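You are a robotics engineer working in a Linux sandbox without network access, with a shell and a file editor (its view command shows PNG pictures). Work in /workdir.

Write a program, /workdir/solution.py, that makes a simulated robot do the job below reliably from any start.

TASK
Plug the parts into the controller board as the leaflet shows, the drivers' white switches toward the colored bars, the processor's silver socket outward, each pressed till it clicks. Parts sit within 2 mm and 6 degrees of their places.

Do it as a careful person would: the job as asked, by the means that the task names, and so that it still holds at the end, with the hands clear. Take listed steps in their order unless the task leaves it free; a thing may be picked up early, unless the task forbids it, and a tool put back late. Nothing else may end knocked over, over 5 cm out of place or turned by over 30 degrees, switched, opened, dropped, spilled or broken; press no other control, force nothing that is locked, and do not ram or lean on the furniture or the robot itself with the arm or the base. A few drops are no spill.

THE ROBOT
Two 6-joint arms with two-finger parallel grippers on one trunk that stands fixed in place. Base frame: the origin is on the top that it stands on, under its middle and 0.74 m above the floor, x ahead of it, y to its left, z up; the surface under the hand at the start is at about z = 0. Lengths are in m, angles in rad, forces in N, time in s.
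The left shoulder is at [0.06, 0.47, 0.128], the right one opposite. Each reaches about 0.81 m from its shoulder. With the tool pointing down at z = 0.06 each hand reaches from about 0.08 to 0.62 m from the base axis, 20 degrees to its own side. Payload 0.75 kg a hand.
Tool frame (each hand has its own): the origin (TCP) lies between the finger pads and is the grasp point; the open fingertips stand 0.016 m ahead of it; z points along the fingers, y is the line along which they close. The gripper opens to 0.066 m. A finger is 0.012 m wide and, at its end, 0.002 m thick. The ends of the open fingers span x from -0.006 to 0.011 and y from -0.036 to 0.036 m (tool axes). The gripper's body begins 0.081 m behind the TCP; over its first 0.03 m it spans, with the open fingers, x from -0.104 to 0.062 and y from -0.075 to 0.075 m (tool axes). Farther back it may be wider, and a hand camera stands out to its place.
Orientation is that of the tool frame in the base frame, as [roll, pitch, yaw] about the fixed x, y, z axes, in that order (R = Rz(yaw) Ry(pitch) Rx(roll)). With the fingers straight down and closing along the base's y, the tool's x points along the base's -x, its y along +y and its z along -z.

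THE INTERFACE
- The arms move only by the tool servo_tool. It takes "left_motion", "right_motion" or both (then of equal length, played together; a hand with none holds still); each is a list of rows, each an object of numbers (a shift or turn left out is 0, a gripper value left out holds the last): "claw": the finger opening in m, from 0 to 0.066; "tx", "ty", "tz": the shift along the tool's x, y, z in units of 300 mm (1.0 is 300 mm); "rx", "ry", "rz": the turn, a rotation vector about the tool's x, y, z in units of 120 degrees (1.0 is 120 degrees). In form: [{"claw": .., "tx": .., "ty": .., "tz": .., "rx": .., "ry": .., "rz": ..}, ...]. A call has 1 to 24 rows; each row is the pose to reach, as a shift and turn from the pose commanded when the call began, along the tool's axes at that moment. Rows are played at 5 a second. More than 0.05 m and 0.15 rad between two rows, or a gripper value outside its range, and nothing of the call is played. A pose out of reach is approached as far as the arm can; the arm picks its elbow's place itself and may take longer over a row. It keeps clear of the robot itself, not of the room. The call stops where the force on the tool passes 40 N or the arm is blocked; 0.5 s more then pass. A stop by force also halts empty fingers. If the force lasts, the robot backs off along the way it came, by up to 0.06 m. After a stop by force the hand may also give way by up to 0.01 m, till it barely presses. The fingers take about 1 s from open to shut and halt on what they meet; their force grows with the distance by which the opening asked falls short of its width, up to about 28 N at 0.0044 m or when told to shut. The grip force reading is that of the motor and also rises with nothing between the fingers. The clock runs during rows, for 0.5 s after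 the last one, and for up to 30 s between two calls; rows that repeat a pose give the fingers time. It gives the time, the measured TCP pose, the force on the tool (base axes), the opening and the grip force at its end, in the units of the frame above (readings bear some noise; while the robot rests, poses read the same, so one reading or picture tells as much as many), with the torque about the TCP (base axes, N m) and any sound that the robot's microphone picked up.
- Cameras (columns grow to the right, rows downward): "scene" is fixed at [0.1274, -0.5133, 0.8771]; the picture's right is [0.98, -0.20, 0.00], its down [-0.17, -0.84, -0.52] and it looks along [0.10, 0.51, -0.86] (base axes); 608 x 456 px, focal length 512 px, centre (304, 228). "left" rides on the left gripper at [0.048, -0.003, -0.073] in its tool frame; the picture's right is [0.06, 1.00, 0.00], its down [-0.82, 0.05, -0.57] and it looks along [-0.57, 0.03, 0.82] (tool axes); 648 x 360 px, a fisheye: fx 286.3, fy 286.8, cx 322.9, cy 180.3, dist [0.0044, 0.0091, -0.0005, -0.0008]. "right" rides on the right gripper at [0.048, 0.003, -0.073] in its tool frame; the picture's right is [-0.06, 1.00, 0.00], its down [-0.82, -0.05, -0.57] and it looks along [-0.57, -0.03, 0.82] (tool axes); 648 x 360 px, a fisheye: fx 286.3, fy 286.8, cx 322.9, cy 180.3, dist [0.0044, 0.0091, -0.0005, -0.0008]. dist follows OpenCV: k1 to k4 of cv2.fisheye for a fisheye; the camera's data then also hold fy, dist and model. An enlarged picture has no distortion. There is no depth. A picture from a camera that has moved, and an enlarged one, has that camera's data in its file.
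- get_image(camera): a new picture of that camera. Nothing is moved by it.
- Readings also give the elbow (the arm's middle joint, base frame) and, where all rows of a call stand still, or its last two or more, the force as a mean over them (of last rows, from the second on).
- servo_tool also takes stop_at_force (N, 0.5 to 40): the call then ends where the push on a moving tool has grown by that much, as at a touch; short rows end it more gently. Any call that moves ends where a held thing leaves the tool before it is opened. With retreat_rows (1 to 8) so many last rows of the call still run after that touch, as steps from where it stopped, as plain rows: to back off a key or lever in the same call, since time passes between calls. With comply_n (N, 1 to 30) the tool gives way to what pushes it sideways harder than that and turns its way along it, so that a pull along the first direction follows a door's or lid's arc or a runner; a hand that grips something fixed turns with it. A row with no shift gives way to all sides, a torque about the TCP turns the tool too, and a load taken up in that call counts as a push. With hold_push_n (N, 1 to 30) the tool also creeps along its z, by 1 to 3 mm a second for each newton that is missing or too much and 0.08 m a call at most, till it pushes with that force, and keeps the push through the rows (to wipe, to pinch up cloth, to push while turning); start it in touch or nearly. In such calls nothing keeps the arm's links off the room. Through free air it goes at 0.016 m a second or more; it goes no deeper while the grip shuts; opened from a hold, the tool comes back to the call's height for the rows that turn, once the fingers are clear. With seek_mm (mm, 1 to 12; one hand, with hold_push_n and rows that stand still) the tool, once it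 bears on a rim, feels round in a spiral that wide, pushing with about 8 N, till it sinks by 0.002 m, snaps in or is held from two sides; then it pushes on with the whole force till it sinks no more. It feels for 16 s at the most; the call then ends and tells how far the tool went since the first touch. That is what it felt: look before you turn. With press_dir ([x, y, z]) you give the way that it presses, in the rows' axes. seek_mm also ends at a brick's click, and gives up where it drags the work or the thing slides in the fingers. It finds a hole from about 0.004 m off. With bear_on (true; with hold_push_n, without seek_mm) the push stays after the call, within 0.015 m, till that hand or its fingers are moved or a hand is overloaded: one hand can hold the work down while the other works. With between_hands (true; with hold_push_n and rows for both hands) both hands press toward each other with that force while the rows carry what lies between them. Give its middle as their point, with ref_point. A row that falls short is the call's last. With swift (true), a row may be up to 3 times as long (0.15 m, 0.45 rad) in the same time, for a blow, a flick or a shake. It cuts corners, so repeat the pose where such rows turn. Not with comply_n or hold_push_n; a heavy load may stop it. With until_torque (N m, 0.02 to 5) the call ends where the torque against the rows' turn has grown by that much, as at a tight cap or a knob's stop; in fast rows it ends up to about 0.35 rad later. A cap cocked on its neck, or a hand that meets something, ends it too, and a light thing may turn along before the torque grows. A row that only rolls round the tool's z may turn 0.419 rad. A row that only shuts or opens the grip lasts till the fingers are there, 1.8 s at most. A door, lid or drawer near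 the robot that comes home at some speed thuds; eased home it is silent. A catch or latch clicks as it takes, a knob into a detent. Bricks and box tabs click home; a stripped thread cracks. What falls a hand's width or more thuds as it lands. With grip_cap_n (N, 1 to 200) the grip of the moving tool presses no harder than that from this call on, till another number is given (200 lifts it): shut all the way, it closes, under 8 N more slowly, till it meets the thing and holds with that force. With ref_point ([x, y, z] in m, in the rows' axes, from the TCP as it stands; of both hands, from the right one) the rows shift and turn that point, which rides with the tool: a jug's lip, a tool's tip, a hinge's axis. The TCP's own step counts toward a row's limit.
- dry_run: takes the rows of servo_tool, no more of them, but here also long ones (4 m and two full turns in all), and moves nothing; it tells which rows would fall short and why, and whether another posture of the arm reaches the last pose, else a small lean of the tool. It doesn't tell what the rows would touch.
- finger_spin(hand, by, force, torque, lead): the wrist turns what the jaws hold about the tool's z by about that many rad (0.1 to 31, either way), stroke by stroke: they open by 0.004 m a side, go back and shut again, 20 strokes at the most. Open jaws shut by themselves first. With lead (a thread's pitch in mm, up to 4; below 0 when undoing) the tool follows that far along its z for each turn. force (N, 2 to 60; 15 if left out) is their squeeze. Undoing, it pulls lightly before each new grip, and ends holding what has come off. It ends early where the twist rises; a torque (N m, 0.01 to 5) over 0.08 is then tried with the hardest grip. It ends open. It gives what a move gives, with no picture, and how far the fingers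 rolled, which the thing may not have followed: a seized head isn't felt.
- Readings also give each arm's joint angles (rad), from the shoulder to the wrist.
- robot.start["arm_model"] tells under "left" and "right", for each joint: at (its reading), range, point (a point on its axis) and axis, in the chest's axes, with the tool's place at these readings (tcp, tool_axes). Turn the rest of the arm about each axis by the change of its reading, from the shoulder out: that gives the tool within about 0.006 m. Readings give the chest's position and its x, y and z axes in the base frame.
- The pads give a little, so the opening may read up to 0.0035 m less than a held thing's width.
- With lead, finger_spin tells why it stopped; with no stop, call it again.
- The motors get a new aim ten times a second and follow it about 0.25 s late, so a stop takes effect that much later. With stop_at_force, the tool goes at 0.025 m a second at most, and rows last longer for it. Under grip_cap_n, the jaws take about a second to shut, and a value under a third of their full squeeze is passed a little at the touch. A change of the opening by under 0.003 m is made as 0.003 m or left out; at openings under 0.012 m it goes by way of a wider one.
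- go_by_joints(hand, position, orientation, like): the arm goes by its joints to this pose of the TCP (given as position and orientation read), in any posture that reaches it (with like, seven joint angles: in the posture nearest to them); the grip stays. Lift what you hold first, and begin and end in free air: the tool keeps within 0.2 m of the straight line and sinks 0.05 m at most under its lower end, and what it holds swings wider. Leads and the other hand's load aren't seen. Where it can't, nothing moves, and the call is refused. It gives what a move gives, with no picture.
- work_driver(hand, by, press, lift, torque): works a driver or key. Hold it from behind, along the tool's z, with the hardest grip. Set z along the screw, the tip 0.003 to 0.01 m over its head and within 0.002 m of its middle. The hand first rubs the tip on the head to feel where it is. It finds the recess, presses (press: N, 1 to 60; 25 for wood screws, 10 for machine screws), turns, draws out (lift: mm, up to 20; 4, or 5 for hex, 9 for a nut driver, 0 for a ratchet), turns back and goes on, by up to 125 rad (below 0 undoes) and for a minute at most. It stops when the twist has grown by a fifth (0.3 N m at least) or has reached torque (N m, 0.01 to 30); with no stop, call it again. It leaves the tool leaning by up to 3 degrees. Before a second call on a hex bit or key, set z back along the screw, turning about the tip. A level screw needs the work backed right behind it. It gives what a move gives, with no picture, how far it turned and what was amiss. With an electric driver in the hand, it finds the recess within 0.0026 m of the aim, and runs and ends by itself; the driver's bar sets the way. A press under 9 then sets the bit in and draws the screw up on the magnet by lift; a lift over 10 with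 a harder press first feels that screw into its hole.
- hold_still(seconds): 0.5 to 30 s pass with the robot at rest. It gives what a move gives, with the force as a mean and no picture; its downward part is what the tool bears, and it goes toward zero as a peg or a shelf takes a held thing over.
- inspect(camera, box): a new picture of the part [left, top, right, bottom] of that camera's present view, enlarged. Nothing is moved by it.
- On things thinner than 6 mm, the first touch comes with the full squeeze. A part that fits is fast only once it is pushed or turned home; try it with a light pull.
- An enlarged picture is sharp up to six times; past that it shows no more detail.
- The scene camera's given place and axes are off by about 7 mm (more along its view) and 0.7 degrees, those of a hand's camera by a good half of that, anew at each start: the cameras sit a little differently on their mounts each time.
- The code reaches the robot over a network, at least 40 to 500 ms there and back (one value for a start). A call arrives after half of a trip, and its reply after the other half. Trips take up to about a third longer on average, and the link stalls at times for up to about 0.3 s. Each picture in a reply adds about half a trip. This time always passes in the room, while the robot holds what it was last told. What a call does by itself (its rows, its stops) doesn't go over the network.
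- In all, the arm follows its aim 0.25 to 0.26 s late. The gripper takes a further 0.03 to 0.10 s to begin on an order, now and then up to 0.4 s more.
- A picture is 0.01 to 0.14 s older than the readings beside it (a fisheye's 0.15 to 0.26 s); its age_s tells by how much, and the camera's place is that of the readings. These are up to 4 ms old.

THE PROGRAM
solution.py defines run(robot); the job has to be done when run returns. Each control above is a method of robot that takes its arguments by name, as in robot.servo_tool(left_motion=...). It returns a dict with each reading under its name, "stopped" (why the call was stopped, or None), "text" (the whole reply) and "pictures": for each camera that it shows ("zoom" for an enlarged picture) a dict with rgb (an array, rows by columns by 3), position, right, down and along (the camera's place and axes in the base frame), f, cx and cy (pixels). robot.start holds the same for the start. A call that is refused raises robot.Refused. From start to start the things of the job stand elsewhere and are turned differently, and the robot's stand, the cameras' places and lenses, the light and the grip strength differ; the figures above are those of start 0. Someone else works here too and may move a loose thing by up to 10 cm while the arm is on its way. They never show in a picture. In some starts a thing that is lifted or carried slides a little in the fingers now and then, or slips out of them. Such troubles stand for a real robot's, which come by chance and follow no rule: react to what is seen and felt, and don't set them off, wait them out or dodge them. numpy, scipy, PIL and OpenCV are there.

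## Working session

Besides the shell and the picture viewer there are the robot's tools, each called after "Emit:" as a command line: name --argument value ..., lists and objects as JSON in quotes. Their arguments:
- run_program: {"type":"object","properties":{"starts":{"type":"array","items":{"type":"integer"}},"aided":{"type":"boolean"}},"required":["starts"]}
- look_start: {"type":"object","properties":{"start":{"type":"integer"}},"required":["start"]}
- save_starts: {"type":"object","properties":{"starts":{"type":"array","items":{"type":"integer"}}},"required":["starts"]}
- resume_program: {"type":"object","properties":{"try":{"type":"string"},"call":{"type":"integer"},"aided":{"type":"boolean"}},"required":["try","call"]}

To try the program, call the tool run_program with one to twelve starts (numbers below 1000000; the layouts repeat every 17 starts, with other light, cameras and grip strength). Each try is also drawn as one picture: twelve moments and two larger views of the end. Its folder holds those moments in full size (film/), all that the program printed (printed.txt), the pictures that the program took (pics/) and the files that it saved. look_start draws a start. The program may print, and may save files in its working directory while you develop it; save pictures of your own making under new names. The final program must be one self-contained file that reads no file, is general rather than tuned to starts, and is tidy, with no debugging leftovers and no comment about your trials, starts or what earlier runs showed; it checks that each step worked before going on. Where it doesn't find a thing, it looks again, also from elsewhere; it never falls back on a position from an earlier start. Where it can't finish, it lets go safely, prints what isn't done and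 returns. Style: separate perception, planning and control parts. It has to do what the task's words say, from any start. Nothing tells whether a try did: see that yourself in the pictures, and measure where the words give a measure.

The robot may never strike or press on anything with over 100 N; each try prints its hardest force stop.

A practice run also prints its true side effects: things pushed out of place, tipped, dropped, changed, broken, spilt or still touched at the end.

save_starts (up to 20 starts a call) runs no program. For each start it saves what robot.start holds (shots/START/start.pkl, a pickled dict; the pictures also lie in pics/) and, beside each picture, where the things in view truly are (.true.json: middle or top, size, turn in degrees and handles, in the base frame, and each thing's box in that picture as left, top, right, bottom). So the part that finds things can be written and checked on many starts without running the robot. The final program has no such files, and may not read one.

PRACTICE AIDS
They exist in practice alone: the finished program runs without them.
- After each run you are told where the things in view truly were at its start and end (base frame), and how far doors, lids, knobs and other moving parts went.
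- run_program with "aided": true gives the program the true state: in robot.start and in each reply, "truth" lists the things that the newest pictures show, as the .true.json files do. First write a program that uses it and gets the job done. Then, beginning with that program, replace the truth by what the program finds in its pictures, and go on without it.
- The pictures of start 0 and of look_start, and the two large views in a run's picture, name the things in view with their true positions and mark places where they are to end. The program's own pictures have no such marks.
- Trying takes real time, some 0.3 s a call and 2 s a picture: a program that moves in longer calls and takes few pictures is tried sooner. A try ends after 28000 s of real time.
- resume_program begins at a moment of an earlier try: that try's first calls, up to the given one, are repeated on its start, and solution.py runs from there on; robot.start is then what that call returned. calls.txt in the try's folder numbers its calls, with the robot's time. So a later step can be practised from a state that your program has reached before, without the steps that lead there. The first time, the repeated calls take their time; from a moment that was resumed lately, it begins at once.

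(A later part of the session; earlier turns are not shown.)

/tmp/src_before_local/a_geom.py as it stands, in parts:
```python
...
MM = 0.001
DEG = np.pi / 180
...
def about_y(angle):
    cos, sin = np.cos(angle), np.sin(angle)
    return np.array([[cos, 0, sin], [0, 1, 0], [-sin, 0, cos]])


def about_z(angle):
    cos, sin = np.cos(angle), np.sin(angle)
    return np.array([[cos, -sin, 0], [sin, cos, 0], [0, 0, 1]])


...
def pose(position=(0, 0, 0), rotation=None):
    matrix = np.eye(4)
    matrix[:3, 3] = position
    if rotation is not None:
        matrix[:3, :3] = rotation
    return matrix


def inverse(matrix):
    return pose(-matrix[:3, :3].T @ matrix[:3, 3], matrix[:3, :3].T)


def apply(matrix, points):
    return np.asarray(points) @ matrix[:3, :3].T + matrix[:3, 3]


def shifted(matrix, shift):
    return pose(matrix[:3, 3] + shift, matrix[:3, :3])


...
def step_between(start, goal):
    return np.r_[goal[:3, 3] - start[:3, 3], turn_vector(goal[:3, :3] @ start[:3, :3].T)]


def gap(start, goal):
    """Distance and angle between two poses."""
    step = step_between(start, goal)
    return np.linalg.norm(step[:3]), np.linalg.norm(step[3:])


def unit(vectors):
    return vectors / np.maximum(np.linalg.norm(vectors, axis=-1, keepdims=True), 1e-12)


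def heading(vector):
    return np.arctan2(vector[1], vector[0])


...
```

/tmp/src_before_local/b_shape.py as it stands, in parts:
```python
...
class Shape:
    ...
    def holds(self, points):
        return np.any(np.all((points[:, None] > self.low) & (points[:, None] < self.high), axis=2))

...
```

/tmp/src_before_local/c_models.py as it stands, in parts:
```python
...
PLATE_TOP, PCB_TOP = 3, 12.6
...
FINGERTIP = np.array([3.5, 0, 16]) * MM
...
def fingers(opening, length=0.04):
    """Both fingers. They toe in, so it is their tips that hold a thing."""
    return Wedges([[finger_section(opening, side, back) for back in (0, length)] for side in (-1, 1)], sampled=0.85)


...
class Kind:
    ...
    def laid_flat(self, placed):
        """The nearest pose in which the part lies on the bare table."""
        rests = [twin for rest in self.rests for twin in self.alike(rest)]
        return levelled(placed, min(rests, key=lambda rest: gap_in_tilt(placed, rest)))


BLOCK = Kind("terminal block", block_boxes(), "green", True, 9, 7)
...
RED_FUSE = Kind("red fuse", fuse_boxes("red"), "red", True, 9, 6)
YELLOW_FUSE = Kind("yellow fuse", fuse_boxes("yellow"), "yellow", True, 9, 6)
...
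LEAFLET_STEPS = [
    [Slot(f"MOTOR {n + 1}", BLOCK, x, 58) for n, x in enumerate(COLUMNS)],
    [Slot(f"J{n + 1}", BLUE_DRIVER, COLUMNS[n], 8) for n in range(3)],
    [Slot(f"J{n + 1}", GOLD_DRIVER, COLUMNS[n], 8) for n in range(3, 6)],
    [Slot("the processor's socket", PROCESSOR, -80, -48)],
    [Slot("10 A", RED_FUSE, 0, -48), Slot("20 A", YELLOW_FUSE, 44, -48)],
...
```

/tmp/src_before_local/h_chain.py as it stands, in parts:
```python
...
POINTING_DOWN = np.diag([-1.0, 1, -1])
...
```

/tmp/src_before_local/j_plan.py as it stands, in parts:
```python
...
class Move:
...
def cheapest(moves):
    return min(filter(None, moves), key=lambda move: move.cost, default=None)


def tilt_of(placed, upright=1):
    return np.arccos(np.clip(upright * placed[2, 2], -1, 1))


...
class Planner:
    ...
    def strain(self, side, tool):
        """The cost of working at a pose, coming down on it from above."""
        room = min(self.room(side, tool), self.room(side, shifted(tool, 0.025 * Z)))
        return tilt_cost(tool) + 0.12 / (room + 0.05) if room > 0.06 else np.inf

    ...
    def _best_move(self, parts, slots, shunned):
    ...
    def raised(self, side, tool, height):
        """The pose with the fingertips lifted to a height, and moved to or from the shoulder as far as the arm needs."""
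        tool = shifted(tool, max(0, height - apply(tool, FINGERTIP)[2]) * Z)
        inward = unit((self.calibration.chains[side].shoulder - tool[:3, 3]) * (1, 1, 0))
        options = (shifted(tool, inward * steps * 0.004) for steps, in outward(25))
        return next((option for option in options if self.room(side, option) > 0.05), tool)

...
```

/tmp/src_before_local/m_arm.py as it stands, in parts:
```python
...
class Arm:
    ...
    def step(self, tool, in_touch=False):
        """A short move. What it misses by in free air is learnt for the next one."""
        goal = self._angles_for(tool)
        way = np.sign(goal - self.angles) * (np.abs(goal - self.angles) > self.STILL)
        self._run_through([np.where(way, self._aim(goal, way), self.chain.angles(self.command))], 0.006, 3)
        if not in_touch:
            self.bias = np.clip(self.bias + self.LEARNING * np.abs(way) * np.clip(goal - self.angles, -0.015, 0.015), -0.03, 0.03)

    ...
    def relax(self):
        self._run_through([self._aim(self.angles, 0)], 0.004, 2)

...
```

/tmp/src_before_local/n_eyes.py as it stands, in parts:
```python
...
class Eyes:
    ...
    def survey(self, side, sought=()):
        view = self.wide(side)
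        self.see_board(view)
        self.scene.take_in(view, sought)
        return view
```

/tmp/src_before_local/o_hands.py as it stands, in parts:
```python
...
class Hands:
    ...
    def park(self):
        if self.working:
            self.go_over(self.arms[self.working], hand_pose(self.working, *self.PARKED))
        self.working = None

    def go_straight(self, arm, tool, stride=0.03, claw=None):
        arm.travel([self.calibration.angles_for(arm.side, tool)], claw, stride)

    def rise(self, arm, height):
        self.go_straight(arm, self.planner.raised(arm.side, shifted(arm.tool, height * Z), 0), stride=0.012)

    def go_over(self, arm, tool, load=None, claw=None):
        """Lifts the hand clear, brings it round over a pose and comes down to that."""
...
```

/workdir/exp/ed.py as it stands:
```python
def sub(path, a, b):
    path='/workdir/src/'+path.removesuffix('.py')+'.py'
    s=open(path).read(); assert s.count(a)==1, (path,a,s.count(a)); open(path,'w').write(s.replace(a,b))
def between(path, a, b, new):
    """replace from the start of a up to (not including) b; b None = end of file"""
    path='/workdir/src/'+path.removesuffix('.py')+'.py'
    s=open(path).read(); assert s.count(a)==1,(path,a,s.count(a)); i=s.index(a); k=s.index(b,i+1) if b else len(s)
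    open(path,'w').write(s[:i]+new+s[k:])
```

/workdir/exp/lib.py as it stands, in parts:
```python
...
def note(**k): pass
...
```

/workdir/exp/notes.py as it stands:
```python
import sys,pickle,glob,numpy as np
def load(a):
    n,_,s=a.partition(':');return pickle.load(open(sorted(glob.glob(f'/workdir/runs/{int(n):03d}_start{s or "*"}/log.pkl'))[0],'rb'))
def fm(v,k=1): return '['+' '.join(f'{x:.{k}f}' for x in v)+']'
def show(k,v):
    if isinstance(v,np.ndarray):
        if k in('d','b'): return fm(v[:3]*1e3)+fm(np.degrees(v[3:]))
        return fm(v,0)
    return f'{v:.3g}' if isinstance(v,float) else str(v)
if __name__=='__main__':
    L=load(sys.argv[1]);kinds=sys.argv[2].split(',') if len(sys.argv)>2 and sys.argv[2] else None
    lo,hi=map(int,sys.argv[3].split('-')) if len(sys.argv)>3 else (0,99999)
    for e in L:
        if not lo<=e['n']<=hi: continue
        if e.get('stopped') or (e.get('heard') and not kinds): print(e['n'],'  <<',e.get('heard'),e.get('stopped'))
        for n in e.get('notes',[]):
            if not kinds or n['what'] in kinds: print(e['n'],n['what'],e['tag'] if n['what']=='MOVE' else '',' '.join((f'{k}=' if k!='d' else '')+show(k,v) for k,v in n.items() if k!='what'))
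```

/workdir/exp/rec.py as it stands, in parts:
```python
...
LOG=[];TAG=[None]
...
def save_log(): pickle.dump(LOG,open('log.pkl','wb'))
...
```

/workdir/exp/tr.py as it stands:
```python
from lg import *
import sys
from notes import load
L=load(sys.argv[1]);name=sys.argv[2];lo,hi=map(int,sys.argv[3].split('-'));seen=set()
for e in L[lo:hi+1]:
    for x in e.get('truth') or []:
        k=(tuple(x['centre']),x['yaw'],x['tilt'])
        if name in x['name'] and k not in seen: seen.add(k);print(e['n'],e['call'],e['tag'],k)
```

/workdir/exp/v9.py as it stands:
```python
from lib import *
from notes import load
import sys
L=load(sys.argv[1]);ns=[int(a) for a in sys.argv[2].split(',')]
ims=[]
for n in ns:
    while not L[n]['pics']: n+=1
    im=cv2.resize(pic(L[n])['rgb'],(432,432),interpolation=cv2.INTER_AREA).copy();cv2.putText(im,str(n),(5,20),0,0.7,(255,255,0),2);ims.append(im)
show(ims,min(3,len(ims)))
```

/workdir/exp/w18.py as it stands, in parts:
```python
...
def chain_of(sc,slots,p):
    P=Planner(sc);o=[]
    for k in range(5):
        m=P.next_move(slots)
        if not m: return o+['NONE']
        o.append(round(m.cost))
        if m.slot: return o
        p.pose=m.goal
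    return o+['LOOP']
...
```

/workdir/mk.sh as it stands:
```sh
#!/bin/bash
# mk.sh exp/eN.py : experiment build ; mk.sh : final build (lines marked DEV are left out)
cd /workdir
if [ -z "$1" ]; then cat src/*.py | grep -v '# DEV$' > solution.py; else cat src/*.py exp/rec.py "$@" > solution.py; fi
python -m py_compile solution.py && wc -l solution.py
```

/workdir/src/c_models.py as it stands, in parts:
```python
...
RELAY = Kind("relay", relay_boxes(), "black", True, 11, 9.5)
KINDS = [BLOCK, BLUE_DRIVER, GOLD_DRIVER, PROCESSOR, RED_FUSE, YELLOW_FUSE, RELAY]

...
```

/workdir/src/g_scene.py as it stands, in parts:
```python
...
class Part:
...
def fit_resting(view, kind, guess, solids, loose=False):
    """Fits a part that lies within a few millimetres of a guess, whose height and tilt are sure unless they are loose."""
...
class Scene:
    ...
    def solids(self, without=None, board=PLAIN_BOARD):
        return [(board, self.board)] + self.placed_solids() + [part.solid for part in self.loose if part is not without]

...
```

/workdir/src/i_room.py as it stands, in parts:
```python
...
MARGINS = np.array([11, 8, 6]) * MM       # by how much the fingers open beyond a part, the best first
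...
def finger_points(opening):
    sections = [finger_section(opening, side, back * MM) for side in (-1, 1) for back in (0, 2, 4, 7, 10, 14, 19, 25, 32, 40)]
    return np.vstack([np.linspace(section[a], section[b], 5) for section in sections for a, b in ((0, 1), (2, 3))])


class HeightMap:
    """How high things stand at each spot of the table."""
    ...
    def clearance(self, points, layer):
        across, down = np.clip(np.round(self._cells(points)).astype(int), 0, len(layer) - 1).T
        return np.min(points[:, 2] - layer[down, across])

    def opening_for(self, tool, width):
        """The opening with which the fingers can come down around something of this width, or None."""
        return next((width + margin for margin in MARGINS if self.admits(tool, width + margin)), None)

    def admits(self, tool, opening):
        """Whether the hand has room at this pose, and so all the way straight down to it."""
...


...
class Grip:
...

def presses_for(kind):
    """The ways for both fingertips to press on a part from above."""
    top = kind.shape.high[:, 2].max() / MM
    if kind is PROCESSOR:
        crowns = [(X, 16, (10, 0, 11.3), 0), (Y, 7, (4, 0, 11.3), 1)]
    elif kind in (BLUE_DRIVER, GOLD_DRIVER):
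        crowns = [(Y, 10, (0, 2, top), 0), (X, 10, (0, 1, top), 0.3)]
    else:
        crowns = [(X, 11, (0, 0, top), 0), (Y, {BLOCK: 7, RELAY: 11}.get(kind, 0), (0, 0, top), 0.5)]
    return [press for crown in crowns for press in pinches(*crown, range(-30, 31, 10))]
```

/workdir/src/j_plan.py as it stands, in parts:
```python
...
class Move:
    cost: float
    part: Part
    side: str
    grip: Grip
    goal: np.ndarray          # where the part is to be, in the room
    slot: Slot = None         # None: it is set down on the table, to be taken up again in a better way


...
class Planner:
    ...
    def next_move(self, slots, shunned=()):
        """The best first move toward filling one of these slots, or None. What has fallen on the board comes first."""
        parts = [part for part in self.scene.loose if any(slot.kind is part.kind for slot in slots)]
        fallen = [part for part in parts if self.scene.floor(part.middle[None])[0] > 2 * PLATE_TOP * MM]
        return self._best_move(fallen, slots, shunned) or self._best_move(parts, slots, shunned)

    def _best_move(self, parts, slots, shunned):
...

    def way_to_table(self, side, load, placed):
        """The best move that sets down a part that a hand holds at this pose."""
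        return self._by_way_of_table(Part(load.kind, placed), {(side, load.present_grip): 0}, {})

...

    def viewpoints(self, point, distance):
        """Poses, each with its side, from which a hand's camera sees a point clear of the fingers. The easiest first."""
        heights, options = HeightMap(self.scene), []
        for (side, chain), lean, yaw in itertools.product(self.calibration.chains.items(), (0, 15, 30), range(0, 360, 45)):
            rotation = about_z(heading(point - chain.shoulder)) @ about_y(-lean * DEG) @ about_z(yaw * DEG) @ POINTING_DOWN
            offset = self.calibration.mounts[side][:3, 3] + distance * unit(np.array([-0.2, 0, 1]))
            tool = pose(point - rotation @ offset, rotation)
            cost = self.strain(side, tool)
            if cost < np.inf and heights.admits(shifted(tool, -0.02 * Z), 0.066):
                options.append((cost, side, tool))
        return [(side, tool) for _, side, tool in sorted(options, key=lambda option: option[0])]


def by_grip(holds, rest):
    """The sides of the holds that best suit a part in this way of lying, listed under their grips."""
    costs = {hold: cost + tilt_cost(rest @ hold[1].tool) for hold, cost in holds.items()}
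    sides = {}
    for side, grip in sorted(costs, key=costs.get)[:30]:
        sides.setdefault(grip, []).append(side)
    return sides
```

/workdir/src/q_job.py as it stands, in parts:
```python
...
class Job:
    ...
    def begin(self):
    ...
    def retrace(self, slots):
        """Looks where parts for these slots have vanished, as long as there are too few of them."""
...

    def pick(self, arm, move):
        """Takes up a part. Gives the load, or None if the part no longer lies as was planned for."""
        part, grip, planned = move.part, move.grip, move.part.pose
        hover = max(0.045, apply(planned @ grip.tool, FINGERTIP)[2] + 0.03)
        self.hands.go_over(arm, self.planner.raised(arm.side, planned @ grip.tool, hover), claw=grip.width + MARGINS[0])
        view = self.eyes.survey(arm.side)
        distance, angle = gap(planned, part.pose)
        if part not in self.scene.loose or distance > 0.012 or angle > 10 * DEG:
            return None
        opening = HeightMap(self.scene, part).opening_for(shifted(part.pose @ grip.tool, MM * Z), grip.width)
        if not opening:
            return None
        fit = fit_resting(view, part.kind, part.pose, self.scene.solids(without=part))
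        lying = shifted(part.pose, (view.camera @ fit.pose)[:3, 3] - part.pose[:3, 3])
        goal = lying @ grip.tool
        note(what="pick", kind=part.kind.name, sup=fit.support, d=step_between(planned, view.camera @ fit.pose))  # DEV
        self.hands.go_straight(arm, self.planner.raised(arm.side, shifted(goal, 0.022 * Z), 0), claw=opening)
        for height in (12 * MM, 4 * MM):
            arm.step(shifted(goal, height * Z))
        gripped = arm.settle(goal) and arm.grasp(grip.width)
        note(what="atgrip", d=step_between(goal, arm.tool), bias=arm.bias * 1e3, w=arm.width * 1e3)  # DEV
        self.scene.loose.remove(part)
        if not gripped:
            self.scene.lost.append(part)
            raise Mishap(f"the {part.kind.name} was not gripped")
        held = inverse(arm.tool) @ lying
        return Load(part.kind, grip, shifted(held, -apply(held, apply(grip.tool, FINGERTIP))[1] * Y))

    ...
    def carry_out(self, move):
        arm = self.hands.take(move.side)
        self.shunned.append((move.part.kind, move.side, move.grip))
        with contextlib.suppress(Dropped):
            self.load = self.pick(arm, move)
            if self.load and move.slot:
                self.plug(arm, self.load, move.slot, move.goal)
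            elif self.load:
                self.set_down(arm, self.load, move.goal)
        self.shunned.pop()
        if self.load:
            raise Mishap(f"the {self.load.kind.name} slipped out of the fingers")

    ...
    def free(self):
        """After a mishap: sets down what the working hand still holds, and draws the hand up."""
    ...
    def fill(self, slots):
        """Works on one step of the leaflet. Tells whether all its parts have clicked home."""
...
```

```bash
cd /workdir/exp && cat > /tmp/x.py <<'EOF'
from ed import *
sub('j_plan','''    slot: Slot = None         # None: it is set down on the table, to be taken up again in a better way
''','''    slot: Slot = None         # None: it is brought onto the table, to be taken up from there in a better way
''')
sub('j_plan','''        return self._best_move(fallen, slots, shunned) or self._best_move(parts, slots, shunned)
''','''        flat = [part for part in parts if apply(part.pose, part.kind.shape.corners)[:, 2].max() < PCB_TOP * MM]
        return (self._best_move(fallen, slots, shunned) or self._best_move(parts, slots, shunned)
                or cheapest(map(self._by_dragging, flat)))
''')
sub('j_plan','''    def way_to_table(''','''    def _by_dragging(self, part):
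        """The best move that drags a flat part, with shut fingertips on its top, to where it can be gripped."""
        kind, heights, goals = part.kind, HeightMap(self.scene, part), []
        for distance, angle in itertools.product((0.018, 0.028, 0.04), range(0, 360, 30)):
            goal = shifted(kind.laid_flat(part.pose), distance * about_z(angle * DEG) @ X)
            if heights.clearance(apply(goal, kind.shape.corners), heights.snug) > -0.5 * MM:
                goals.append((distance / 0.01 + min(self.holds(kind, goal, heights).values(), default=10), goal))
        moves = []
        for side, rotation in self.stances(part.middle, (-15, 0, 15, 30)):
            for touch in touches(part, rotation):
                start = self._touch_cost(side, part.pose @ touch.tool, heights) + touch.cost
                moves += [Move(start + cost, part, side, touch, goal) for cost, goal in goals if start < np.inf]
        return next((move for move in sorted(moves, key=lambda move: move.cost)
                     if self._touch_cost(move.side, dragged(move, part.pose), heights) < np.inf), None)

    def _touch_cost(self, side, tool, heights):
        return self.strain(side, tool) if heights.admits(tool, 0.0) else np.inf

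    def way_to_table(''')
between('j_plan','    def viewpoints','def by_grip','''    def stances(self, point, leans):
        """Ways for either hand to stand over a point, its fingers leaning away from the shoulder by these degrees."""
        for (side, chain), lean, yaw in itertools.product(self.calibration.chains.items(), leans, range(0, 360, 45)):
            yield side, about_z(heading(point - chain.shoulder)) @ about_y(-lean * DEG) @ about_z(yaw * DEG) @ POINTING_DOWN

    def viewpoints(self, point, distance):
        """Poses, each with its side, from which a hand's camera sees a point clear of the fingers. The easiest first."""
        heights, options = HeightMap(self.scene), []
        for side, rotation in self.stances(point, (0, 15, 30)):
            offset = self.calibration.mounts[side][:3, 3] + distance * unit(np.array([-0.2, 0, 1]))
            tool = pose(point - rotation @ offset, rotation)
            cost = self.strain(side, tool)
            if cost < np.inf and heights.admits(shifted(tool, -0.02 * Z), 0.066):
                options.append((cost, side, tool))
        return [(side, tool) for _, side, tool in sorted(options, key=lambda option: option[0])]


def dragged(move, placed):
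    """Where the tool ends that drags a part from this pose."""
    return shifted(placed @ move.grip.tool, apply(move.goal, move.part.kind.shape.middle) - apply(placed, move.part.kind.shape.middle))


''')
sub('i_room','''def presses_for(kind):''','''def touches(part, rotation):
    """The ways for shut fingertips, turned like this in the room, to rest on the face of a fuse that lies flat."""
    tips = finger_points(0.0)
    levels = tips @ rotation[2]
    lowest = tips[levels < levels.min() + 0.7 * MM].mean(axis=0)
    for x, z in itertools.product((0, -6, 6), (13, 9, 17)):
        spot = apply(part.pose, np.array([x, 2.3 * np.sign(part.pose[2, 1]), z]) * MM)
        yield Grip(inverse(part.pose) @ pose(spot - rotation @ lowest, rotation), 0.0, np.hypot(x, z - 13) / 4, False)


def presses_for(kind):''')
sub('j_plan','''        flat = [part for part in parts if apply(part.pose, part.kind.shape.corners)[:, 2].max() < PCB_TOP * MM]
''','''        flat = [part for part in parts if part.kind in FUSES and abs(part.pose[2, 1]) > 0.85]
''')
sub('j_plan','''drags a flat part, with shut fingertips on its top,''','''drags a flat fuse, with shut fingertips on its face,''')
sub('c_models','''KINDS = [BLOCK''','''FUSES = [RED_FUSE, YELLOW_FUSE]
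KINDS = [BLOCK''')
between('q_job','    def pick(','        self.hands.go_straight(arm, self.planner.raised(arm.side, shifted(goal, 0.022','''    def approach(self, arm, move):
        """Brings a hand over a part. Gives the part's pose as seen from there, or None if it no longer lies as was planned for."""
        part, planned = move.part, move.part.pose
        hover = self.planner.raised(arm.side, planned @ move.grip.tool, max(0.045, apply(planned @ move.grip.tool, FINGERTIP)[2] + 0.03))
        self.hands.go_over(arm, hover, claw=max(move.grip.width, 0.014) + MARGINS[0])
        view = self.eyes.survey(arm.side)
        distance, angle = gap(planned, part.pose)
        if part not in self.scene.loose or distance > 0.012 or angle > 10 * DEG:
            return None
        fit = fit_resting(view, part.kind, part.pose, self.scene.solids(without=part))
        note(what="pick", kind=part.kind.name, sup=fit.support, d=step_between(planned, view.camera @ fit.pose))  # DEV
        return shifted(part.pose, (view.camera @ fit.pose)[:3, 3] - part.pose[:3, 3])

    def drag(self, arm, move, lying):
        start, end = lying @ move.grip.tool, dragged(move, lying)
        self.hands.go_straight(arm, self.planner.raised(arm.side, shifted(start, 0.022 * Z), 0), claw=0.0)
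        for height in (12 * MM, 6 * MM, 4 * MM):
            arm.step(shifted(start, height * Z))
        self.scene.loose.remove(move.part)
        self.scene.lost.append(Part(move.part.kind, move.goal))
        for share in np.linspace(0, 1.2, 8):
            arm.step(shifted(start, share * (end - start)[:3, 3] - 3 * MM * Z), in_touch=True)
            note(what="drag", d=step_between(start, arm.tool), f=arm.force)  # DEV
        arm.relax()
        self.hands.rise(arm, 0.025)

    def pick(self, arm, move, lying):
        """Takes up a part. Gives the load, or None if there is no room for the fingers after all."""
        part, grip, goal = move.part, move.grip, lying @ move.grip.tool
        opening = HeightMap(self.scene, part).opening_for(shifted(part.pose @ grip.tool, MM * Z), grip.width)
        if not opening:
            return None
''')
sub('q_job','''            self.load = self.pick(arm, move)
            if self.load and''','''            lying = self.approach(arm, move)
            if lying is not None and move.grip.width:
                self.load = self.pick(arm, move, lying)
            elif lying is not None:
                self.drag(arm, move, lying)
            if self.load and''')
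EOF
PYTHONPATH=.:$PYTHONPATH python /tmp/x.py; sed -i 's/o.append(round(m.cost))/o.append(round(m.cost) if m.grip.width else -round(m.cost))/' w18.py; time (python w18.py 1 0,4,13 40 > ../tmp/b1.txt 2>&1 & python w18.py 2 9,14,5 40 > ../tmp/b2.txt 2>&1; wait); cat ../tmp/b1.txt ../tmp/b2.txt
```

```text
0 [296 -91 5] d -5 head-out angle 46 tilt 88 free grips 0 ['NONE']
1 of 112
0 of 118
real	3m16.971s
user	6m11.288s
sys	0m2.140s
```

```bash
cd /workdir && cat > exp/drag.py <<'EOF'
# dev lab: drags each fuse twice, then plugs the fuses
def run(robot):
    job=Job(robot)
    try:
        job.begin()
        slots=LEAFLET_STEPS[4]
        for k in range(2):
            for kind in FUSES:
                try:
                    job.retrace(slots)
                    parts=[p for p in job.scene.loose if p.kind is kind]
                    if not parts: print('no',kind.name);continue
                    for attempt in range(2):
                        m=job.planner._by_dragging(parts[0])
                        if not m: print('no drag',kind.name);break
                        before=parts[0].middle;n=len(LOG)
                        note(what="MOVE",kind=kind.name,side=m.side,at=before*1e3,to=apply(m.goal,kind.shape.middle)*1e3,tilt=tilt_of(parts[0].pose@m.grip.tool,-1)/DEG)
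                        job.carry_out(m)
                        if parts[0] not in job.scene.loose: break
                    job.retrace(slots)
                    print(n,kind.name,m.side,'from',(before*1e3).round(),'goal',(apply(m.goal,kind.shape.middle)*1e3).round(),'now',[(p.middle*1e3).round() for p in job.scene.loose if p.kind is kind])
                except Mishap as e: print('mishap',e);job.free()
        print('filled',job.fill(slots));job.hands.park()
    finally: save_log()
EOF
./mk.sh exp/drag.py
```

```text
2420 solution.py
```

Emit:
run_program --starts '[234,218,215,219]' --aided true

```text
start 234: the program ran to its end; ended at 548 s after 210 calls; force stops 0; side effects: none; picture: runs/023_start234/film.png
truly, at the start (base frame, m): blue stepper driver middle [0.258, 0.329, 0.014], turned 55.0 degrees; green terminal block middle [0.523, 0.065, 0.011], turned 140.0 degrees; blue stepper driver middle [0.236, 0.153, 0.014], turned -81.0 degrees; green terminal block middle [0.475, -0.269, 0.011], turned -3.0 degrees; blue stepper driver middle [0.358, 0.287, 0.014], turned -102.0 degrees; green terminal block middle [0.163, 0.005, 0.011], turned 35.0 degrees; gold stepper driver middle [0.057, 0.153, 0.011], turned -78.0 degrees; green terminal block middle [0.511, -0.013, 0.011], turned -43.0 degrees; gold stepper driver middle [0.104, 0.043, 0.011], turned 132.0 degrees; green terminal block middle [0.537, -0.193, 0.011], turned 62.0 degrees; gold stepper driver middle [0.458, 0.313, 0.011], turned -155.0 degrees; green terminal block middle [0.486, -0.122, 0.011], turned -1.0 degrees; red processor module middle [0.157, 0.102, 0.012], turned 175.0 degrees; black relay middle [0.266, -0.216, 0.018], turned 63.0 degrees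; red fuse middle [0.298, 0.113, 0.005], turned 93.0 degrees; yellow fuse middle [0.476, 0.101, 0.006], turned 119.0 degrees
truly, at the end (base frame, m): blue stepper driver middle [0.258, 0.329, 0.014], turned 55.0 degrees; green terminal block middle [0.523, 0.065, 0.011], turned 140.0 degrees; blue stepper driver middle [0.236, 0.153, 0.014], turned -81.0 degrees; green terminal block middle [0.475, -0.269, 0.011], turned -3.0 degrees; blue stepper driver middle [0.358, 0.287, 0.014], turned -102.0 degrees; green terminal block middle [0.163, 0.005, 0.011], turned 35.0 degrees; gold stepper driver middle [0.057, 0.153, 0.011], turned -78.0 degrees; green terminal block middle [0.511, -0.013, 0.011], turned -43.0 degrees; gold stepper driver middle [0.104, 0.043, 0.011], turned 132.0 degrees; green terminal block middle [0.537, -0.193, 0.011], turned 62.0 degrees; gold stepper driver middle [0.458, 0.313, 0.011], turned -155.0 degrees; green terminal block middle [0.486, -0.122, 0.011], turned -1.0 degrees; red processor module middle [0.157, 0.102, 0.012], turned 175.0 degrees; black relay middle [0.266, -0.216, 0.018], turned 63.0 degrees; red fuse middle [0.337, 0.06, 0.024], turned -90.0 degrees; yellow fuse middle [0.337, 0.016, 0.025], turned 90.0 degrees
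41 red fuse left from [297. 110.   5.] goal [269. 110.   2.] now [array([289., 110.,   5.])]
mishap the left arm does not reach the place
80 red fuse left from [289. 110.   5.] goal [273. 101.   2.] now [array([281., 105.,   3.])]
100 yellow fuse left from [483.  90.   3.] goal [492. 106.   2.] now [array([490., 103.,   3.])]
filled True

start 218: the program ran to its end; ended at 407 s after 195 calls; force stops 0; side effects: none; picture: runs/023_start218/film.png
truly, at the start (base frame, m): blue stepper driver middle [0.471, 0.045, 0.014], turned -107.0 degrees; green terminal block middle [0.373, -0.321, 0.011], turned -33.0 degrees; blue stepper driver middle [0.493, 0.313, 0.014], turned 130.0 degrees; green terminal block middle [0.327, -0.17, 0.011], turned -108.0 degrees; blue stepper driver middle [0.324, 0.289, 0.014], turned -57.0 degrees; green terminal block middle [0.506, -0.218, 0.011], turned -54.0 degrees; gold stepper driver middle [0.22, 0.174, 0.011], turned 6.0 degrees; green terminal block middle [0.128, 0.059, 0.011], turned 161.0 degrees; gold stepper driver middle [0.086, 0.194, 0.011], turned -75.0 degrees; green terminal block middle [0.463, -0.184, 0.011], turned -23.0 degrees; gold stepper driver middle [0.309, 0.37, 0.011], turned -163.0 degrees; green terminal block middle [0.406, -0.236, 0.011], turned 0.0 degrees; red processor module middle [0.405, 0.31, 0.012], turned -49.0 degrees; black relay middle [0.084, 0.072, 0.018], turned 0.0 degrees; red fuse middle [0.263, -0.094, 0.004], turned 80.0 degrees; yellow fuse middle [0.354, -0.234, 0.002], turned -147.0 degrees
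truly, at the end (base frame, m): blue stepper driver middle [0.471, 0.045, 0.014], turned -107.0 degrees; green terminal block middle [0.373, -0.321, 0.011], turned -33.0 degrees; blue stepper driver middle [0.493, 0.313, 0.014], turned 130.0 degrees; green terminal block middle [0.327, -0.17, 0.011], turned -108.0 degrees; blue stepper driver middle [0.324, 0.289, 0.014], turned -57.0 degrees; green terminal block middle [0.506, -0.218, 0.011], turned -54.0 degrees; gold stepper driver middle [0.22, 0.174, 0.011], turned 6.0 degrees; green terminal block middle [0.128, 0.059, 0.011], turned 161.0 degrees; gold stepper driver middle [0.086, 0.194, 0.011], turned -75.0 degrees; green terminal block middle [0.463, -0.184, 0.011], turned -23.0 degrees; gold stepper driver middle [0.309, 0.37, 0.011], turned -163.0 degrees; green terminal block middle [0.406, -0.236, 0.011], turned 0.0 degrees; red processor module middle [0.405, 0.31, 0.012], turned -49.0 degrees; black relay middle [0.084, 0.072, 0.018], turned 0.0 degrees; red fuse middle [0.287, 0.059, 0.024], turned 90.0 degrees; yellow fuse middle [0.287, 0.015, 0.025], turned 90.0 degrees
41 red fuse right from [262. -95.   5.] goal [ 271. -110.    2.] now [array([263., -96.,   2.])]
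60 yellow fuse right from [ 353. -235.    2.] goal [ 368. -226.    2.] now [array([ 372., -224.,    2.])]
78 red fuse right from [263. -96.   2.] goal [ 272. -111.    2.] now [array([ 269., -100.,    2.])]
98 yellow fuse right from [ 373. -223.    2.] goal [ 388. -214.    2.] now [array([ 394., -210.,    2.])]
filled True

start 215: the program ran to its end; ended at 462 s after 188 calls; force stops 0; side effects: none; picture: runs/023_start215/film.png
truly, at the start (base frame, m): blue stepper driver middle [0.357, 0.334, 0.014], turned -102.0 degrees; green terminal block middle [0.143, 0.166, 0.011], turned -131.0 degrees; blue stepper driver middle [0.518, 0.343, 0.014], turned 66.0 degrees; green terminal block middle [0.184, -0.13, 0.011], turned -157.0 degrees; blue stepper driver middle [0.455, 0.196, 0.014], turned -73.0 degrees; green terminal block middle [0.268, -0.191, 0.011], turned -133.0 degrees; gold stepper driver middle [0.481, 0.123, 0.011], turned -138.0 degrees; green terminal block middle [0.415, -0.187, 0.011], turned -2.0 degrees; gold stepper driver middle [0.095, 0.133, 0.011], turned 116.0 degrees; green terminal block middle [0.467, -0.154, 0.011], turned -172.0 degrees; gold stepper driver middle [0.166, 0.31, 0.011], turned -66.0 degrees; green terminal block middle [0.212, -0.278, 0.011], turned -1.0 degrees; red processor module middle [0.291, 0.287, 0.012], turned 69.0 degrees; black relay middle [0.192, 0.078, 0.018], turned -142.0 degrees; red fuse middle [0.431, 0.123, 0.005], turned 17.0 degrees; yellow fuse middle [0.095, -0.043, 0.002], turned 79.0 degrees
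truly, at the end (base frame, m): blue stepper driver middle [0.357, 0.334, 0.014], turned -102.0 degrees; green terminal block middle [0.143, 0.166, 0.011], turned -131.0 degrees; blue stepper driver middle [0.518, 0.343, 0.014], turned 66.0 degrees; green terminal block middle [0.184, -0.13, 0.011], turned -157.0 degrees; blue stepper driver middle [0.455, 0.196, 0.014], turned -73.0 degrees; green terminal block middle [0.268, -0.191, 0.011], turned -133.0 degrees; gold stepper driver middle [0.481, 0.123, 0.011], turned -138.0 degrees; green terminal block middle [0.415, -0.187, 0.011], turned -2.0 degrees; gold stepper driver middle [0.095, 0.133, 0.011], turned 116.0 degrees; green terminal block middle [0.467, -0.154, 0.011], turned -172.0 degrees; gold stepper driver middle [0.166, 0.31, 0.011], turned -66.0 degrees; green terminal block middle [0.212, -0.278, 0.011], turned -1.0 degrees; red processor module middle [0.291, 0.287, 0.012], turned 69.0 degrees; black relay middle [0.192, 0.078, 0.018], turned -142.0 degrees; red fuse middle [0.287, 0.01, 0.024], turned 89.0 degrees; yellow fuse middle [0.287, -0.034, 0.024], turned 90.0 degrees
41 red fuse left from [430. 126.   4.] goal [444. 151.   2.] now [array([432., 130.,   4.])]
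61 yellow fuse right from [ 94. -42.   2.] goal [109. -51.   2.] now [array([109., -51.,   2.])]
82 red fuse left from [432. 130.   4.] goal [446. 154.   2.] now [array([444., 150.,   2.])]
103 yellow fuse right from [109. -51.   2.] goal [127. -51.   2.] now [array([123., -48.,   2.])]
filled True

start 219: the program ran to its end; ended at 432 s after 196 calls; force stops 0; side effects: none; picture: runs/023_start219/film.png
truly, at the start (base frame, m): blue stepper driver middle [0.467, 0.037, 0.014], turned 47.0 degrees; green terminal block middle [0.235, -0.028, 0.011], turned -85.0 degrees; blue stepper driver middle [0.398, 0.336, 0.014], turned -15.0 degrees; green terminal block middle [0.447, -0.011, 0.011], turned -89.0 degrees; blue stepper driver middle [0.398, 0.481, 0.014], turned 159.0 degrees; green terminal block middle [0.38, -0.132, 0.011], turned -93.0 degrees; gold stepper driver middle [0.472, 0.11, 0.011], turned -143.0 degrees; green terminal block middle [0.529, -0.251, 0.011], turned -176.0 degrees; gold stepper driver middle [0.415, 0.275, 0.011], turned 150.0 degrees; green terminal block middle [0.131, -0.056, 0.011], turned -171.0 degrees; gold stepper driver middle [0.192, 0.374, 0.011], turned -158.0 degrees; green terminal block middle [0.213, -0.186, 0.011], turned 19.0 degrees; red processor module middle [0.108, 0.057, 0.012], turned 150.0 degrees; black relay middle [0.362, -0.263, 0.018], turned 35.0 degrees; red fuse middle [0.305, 0.218, 0.003], turned -124.0 degrees; yellow fuse middle [0.182, 0.142, 0.002], turned -10.0 degrees
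truly, at the end (base frame, m): blue stepper driver middle [0.467, 0.037, 0.014], turned 47.0 degrees; green terminal block middle [0.235, -0.028, 0.011], turned -85.0 degrees; blue stepper driver middle [0.398, 0.336, 0.014], turned -15.0 degrees; green terminal block middle [0.447, -0.011, 0.011], turned -89.0 degrees; blue stepper driver middle [0.398, 0.481, 0.014], turned 159.0 degrees; green terminal block middle [0.38, -0.132, 0.011], turned -93.0 degrees; gold stepper driver middle [0.472, 0.11, 0.011], turned -143.0 degrees; green terminal block middle [0.529, -0.251, 0.011], turned -176.0 degrees; gold stepper driver middle [0.415, 0.275, 0.011], turned 150.0 degrees; gold stepper driver middle [0.192, 0.374, 0.011], turned -158.0 degrees; green terminal block middle [0.213, -0.186, 0.011], turned 19.0 degrees; red processor module middle [0.108, 0.057, 0.012], turned 150.0 degrees; black relay middle [0.362, -0.263, 0.018], turned 35.0 degrees; red fuse middle [0.287, 0.061, 0.024], turned 90.0 degrees; yellow fuse middle [0.287, 0.016, 0.024], turned 90.0 degrees; heat sink carton middle [0.615, -0.43, 0.04], turned -86.0 degrees
41 red fuse left from [301. 219.   2.] goal [317. 228.   2.] now [array([317., 223.,   2.])]
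59 yellow fuse left from [179. 142.   2.] goal [188. 126.   2.] now [array([188., 125.,   2.])]
77 red fuse left from [317. 223.   2.] goal [333. 232.   2.] now [array([333., 230.,   2.])]
96 yellow fuse left from [188. 125.   2.] goal [197. 109.   2.] now [array([196., 108.,   2.])]
filled True
```

```bash
cd /workdir/exp && python notes.py 23:234 MOVE,drag,MISHAP 41-80 | cut -c1-120; python notes.py 23:218 MOVE,drag 41-60| cut -c1-120;  python notes.py 23:215 MOVE,drag 41-60| cut -c1-120; python tr.py 23:234 "red fuse" 41-60;python tr.py 23:218 "red fuse" 41-60; python tr.py 23:215 "red fuse" 41-60
```

```text
47 drag  [-0.2 0.2 1.7][-0.0 -0.1 0.3] f=[-1 3 13]
48 drag  [-0.3 0.3 1.7][-0.5 -0.5 0.3] f=[3 -1 12]
49 drag  [-0.6 0.4 1.7][-0.8 -0.8 0.6] f=[7 -3 10]
50 drag  [-1.1 0.5 1.7][-1.1 -1.1 1.2] f=[9 -4 12]
51 drag  [-16.7 -1.6 -0.5][-0.5 -0.4 0.3] f=[6 -6 2]
52 drag  [-24.3 -1.9 -1.9][-0.3 -0.2 0.2] f=[3 -4 1]
53 drag  [-28.7 -0.3 -5.9][-0.1 -0.1 0.2] f=[5 -8 -2]
54 drag  [-34.0 1.2 -6.0][-0.1 -0.1 0.3] f=[6 -7 -2]
58 MOVE None kind=yellow fuse side=left at=[476 96 5] to=[494 96 2] tilt=0
66 drag  [-0.4 0.2 0.2][-0.1 -0.1 0.1] f=[-6 5 6]
67 drag  [1.8 -0.9 -0.0][0.1 -0.1 0.0] f=[-15 12 4]
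68 drag  [4.5 -2.6 -0.6][0.1 -0.1 -0.2] f=[-15 11 4]
69 drag  [7.1 -4.0 -0.8][0.0 -0.1 -0.5] f=[-15 11 3]
70 drag  [9.1 -4.9 -0.9][0.0 -0.1 -0.5] f=[-14 10 4]
71 drag  [11.4 -5.1 -1.2][0.0 -0.0 -0.6] f=[-14 10 4]
72 drag  [14.8 -6.1 -1.2][-0.2 -0.1 -0.7] f=[-12 8 5]
79 MOVE None kind=red fuse side=left at=[289 110 5] to=[273 101 2] tilt=0
47 drag  [0.0 0.9 3.0][0.3 -0.1 -0.2] f=[-1 -2 12]
48 drag  [0.1 0.8 2.9][0.5 -0.3 -0.2] f=[-1 2 14]
49 drag  [0.2 -0.1 3.0][0.8 -0.2 0.3] f=[-0 2 13]
50 drag  [0.3 -0.2 3.0][1.1 -0.1 0.6] f=[-1 5 12]
51 drag  [0.3 -0.3 3.0][1.4 -0.3 1.0] f=[-2 7 11]
52 drag  [1.1 -3.4 2.4][1.4 -0.3 1.0] f=[-1 7 10]
53 drag  [1.0 -6.2 1.8][1.0 -0.1 1.1] f=[-2 5 11]
54 drag  [1.1 -7.6 1.4][1.0 -0.0 1.4] f=[-4 4 11]
59 MOVE None kind=yellow fuse side=right at=[353 -235 2] to=[368 -226 2] tilt=0
47 drag  [0.5 -1.0 1.7][-0.3 -0.3 0.2] f=[0 0 9]
48 drag  [0.6 -0.9 1.6][-0.3 -0.2 -0.2] f=[-2 -0 8]
49 drag  [0.8 -0.8 1.4][-0.5 -0.2 -0.6] f=[2 -6 11]
50 drag  [1.1 -0.4 1.3][-0.7 -0.2 -1.1] f=[3 -9 11]
51 drag  [10.9 15.0 0.3][-0.0 -0.2 -0.1] f=[2 -3 -1]
52 drag  [11.2 20.0 -5.0][0.3 0.2 -0.3] f=[-1 -1 2]
53 drag  [13.3 23.7 -5.5][0.4 0.3 -0.2] f=[5 -5 -2]
54 drag  [16.9 28.5 -5.4][0.4 0.3 0.2] f=[6 -6 -2]
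60 MOVE None kind=yellow fuse side=right at=[94 -42 2] to=[109 -51 2] tilt=15
41 servo_tool None ((0.298, 0.113, 0.005), 93.0, 90)
47 servo_tool None ((0.298, 0.113, 0.006), 93.0, 93)
48 servo_tool None ((0.298, 0.113, 0.006), 93.0, 94)
50 servo_tool None ((0.298, 0.113, 0.006), 94.0, 95)
51 servo_tool None ((0.29, 0.112, 0.005), 96.0, 105)
52 servo_tool None ((0.29, 0.113, 0.005), 94.0, 101)
41 servo_tool None ((0.263, -0.094, 0.004), 80.0, 89)
47 servo_tool None ((0.263, -0.094, 0.005), 80.0, 88)
52 servo_tool None ((0.263, -0.094, 0.004), 81.0, 89)
53 servo_tool None ((0.263, -0.094, 0.004), 81.0, 91)
54 servo_tool None ((0.264, -0.094, 0.005), 81.0, 91)
55 servo_tool None ((0.264, -0.094, 0.004), 82.0, 89)
41 servo_tool None ((0.431, 0.123, 0.005), 17.0, 91)
47 servo_tool None ((0.432, 0.123, 0.005), 17.0, 93)
50 servo_tool None ((0.432, 0.123, 0.004), 17.0, 90)
51 servo_tool None ((0.434, 0.126, 0.004), 17.0, 90)
52 servo_tool None ((0.435, 0.127, 0.004), 17.0, 90)
```

```bash
cd /workdir/exp && cat > /tmp/x.py <<'EOF'
from ed import *
between('q_job','        for share in np.linspace(0, 1.2, 8):','        arm.relax()\n        self.hands.rise(arm, 0.025)','''        arm.step(shifted(start, -2 * MM * Z), in_touch=True)
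        arm.relax()
        for spot in np.linspace(start[:3, 3], end[:3, 3], 9):
            level = max(arm.tool[2, 3], end[2, 3]) - 2 * MM
            arm.step(pose((*spot[:2], level), start[:3, :3]), in_touch=True)
            note(what="drag", d=step_between(start, arm.tool), f=arm.force)  # DEV
''')
sub('j_plan','(0.018, 0.028, 0.04)','(0.022, 0.032, 0.042)')
EOF
PYTHONPATH=.:$PYTHONPATH python /tmp/x.py; cd ..; sed -i 's/if not parts: print/if parts and k and parts[0].middle[2]<0.0026: continue\n                    if not parts: print/; s/print(.filled.,job.fill(slots));job.hands.park()/pass/; s/for k in range(2):/for k in range(3):/' exp/drag.py; ./mk.sh exp/drag.py; cd exp; rm -f ../tmp/a.png; python v9.py 23:218 43,57,80
```

```text
2424 solution.py
```

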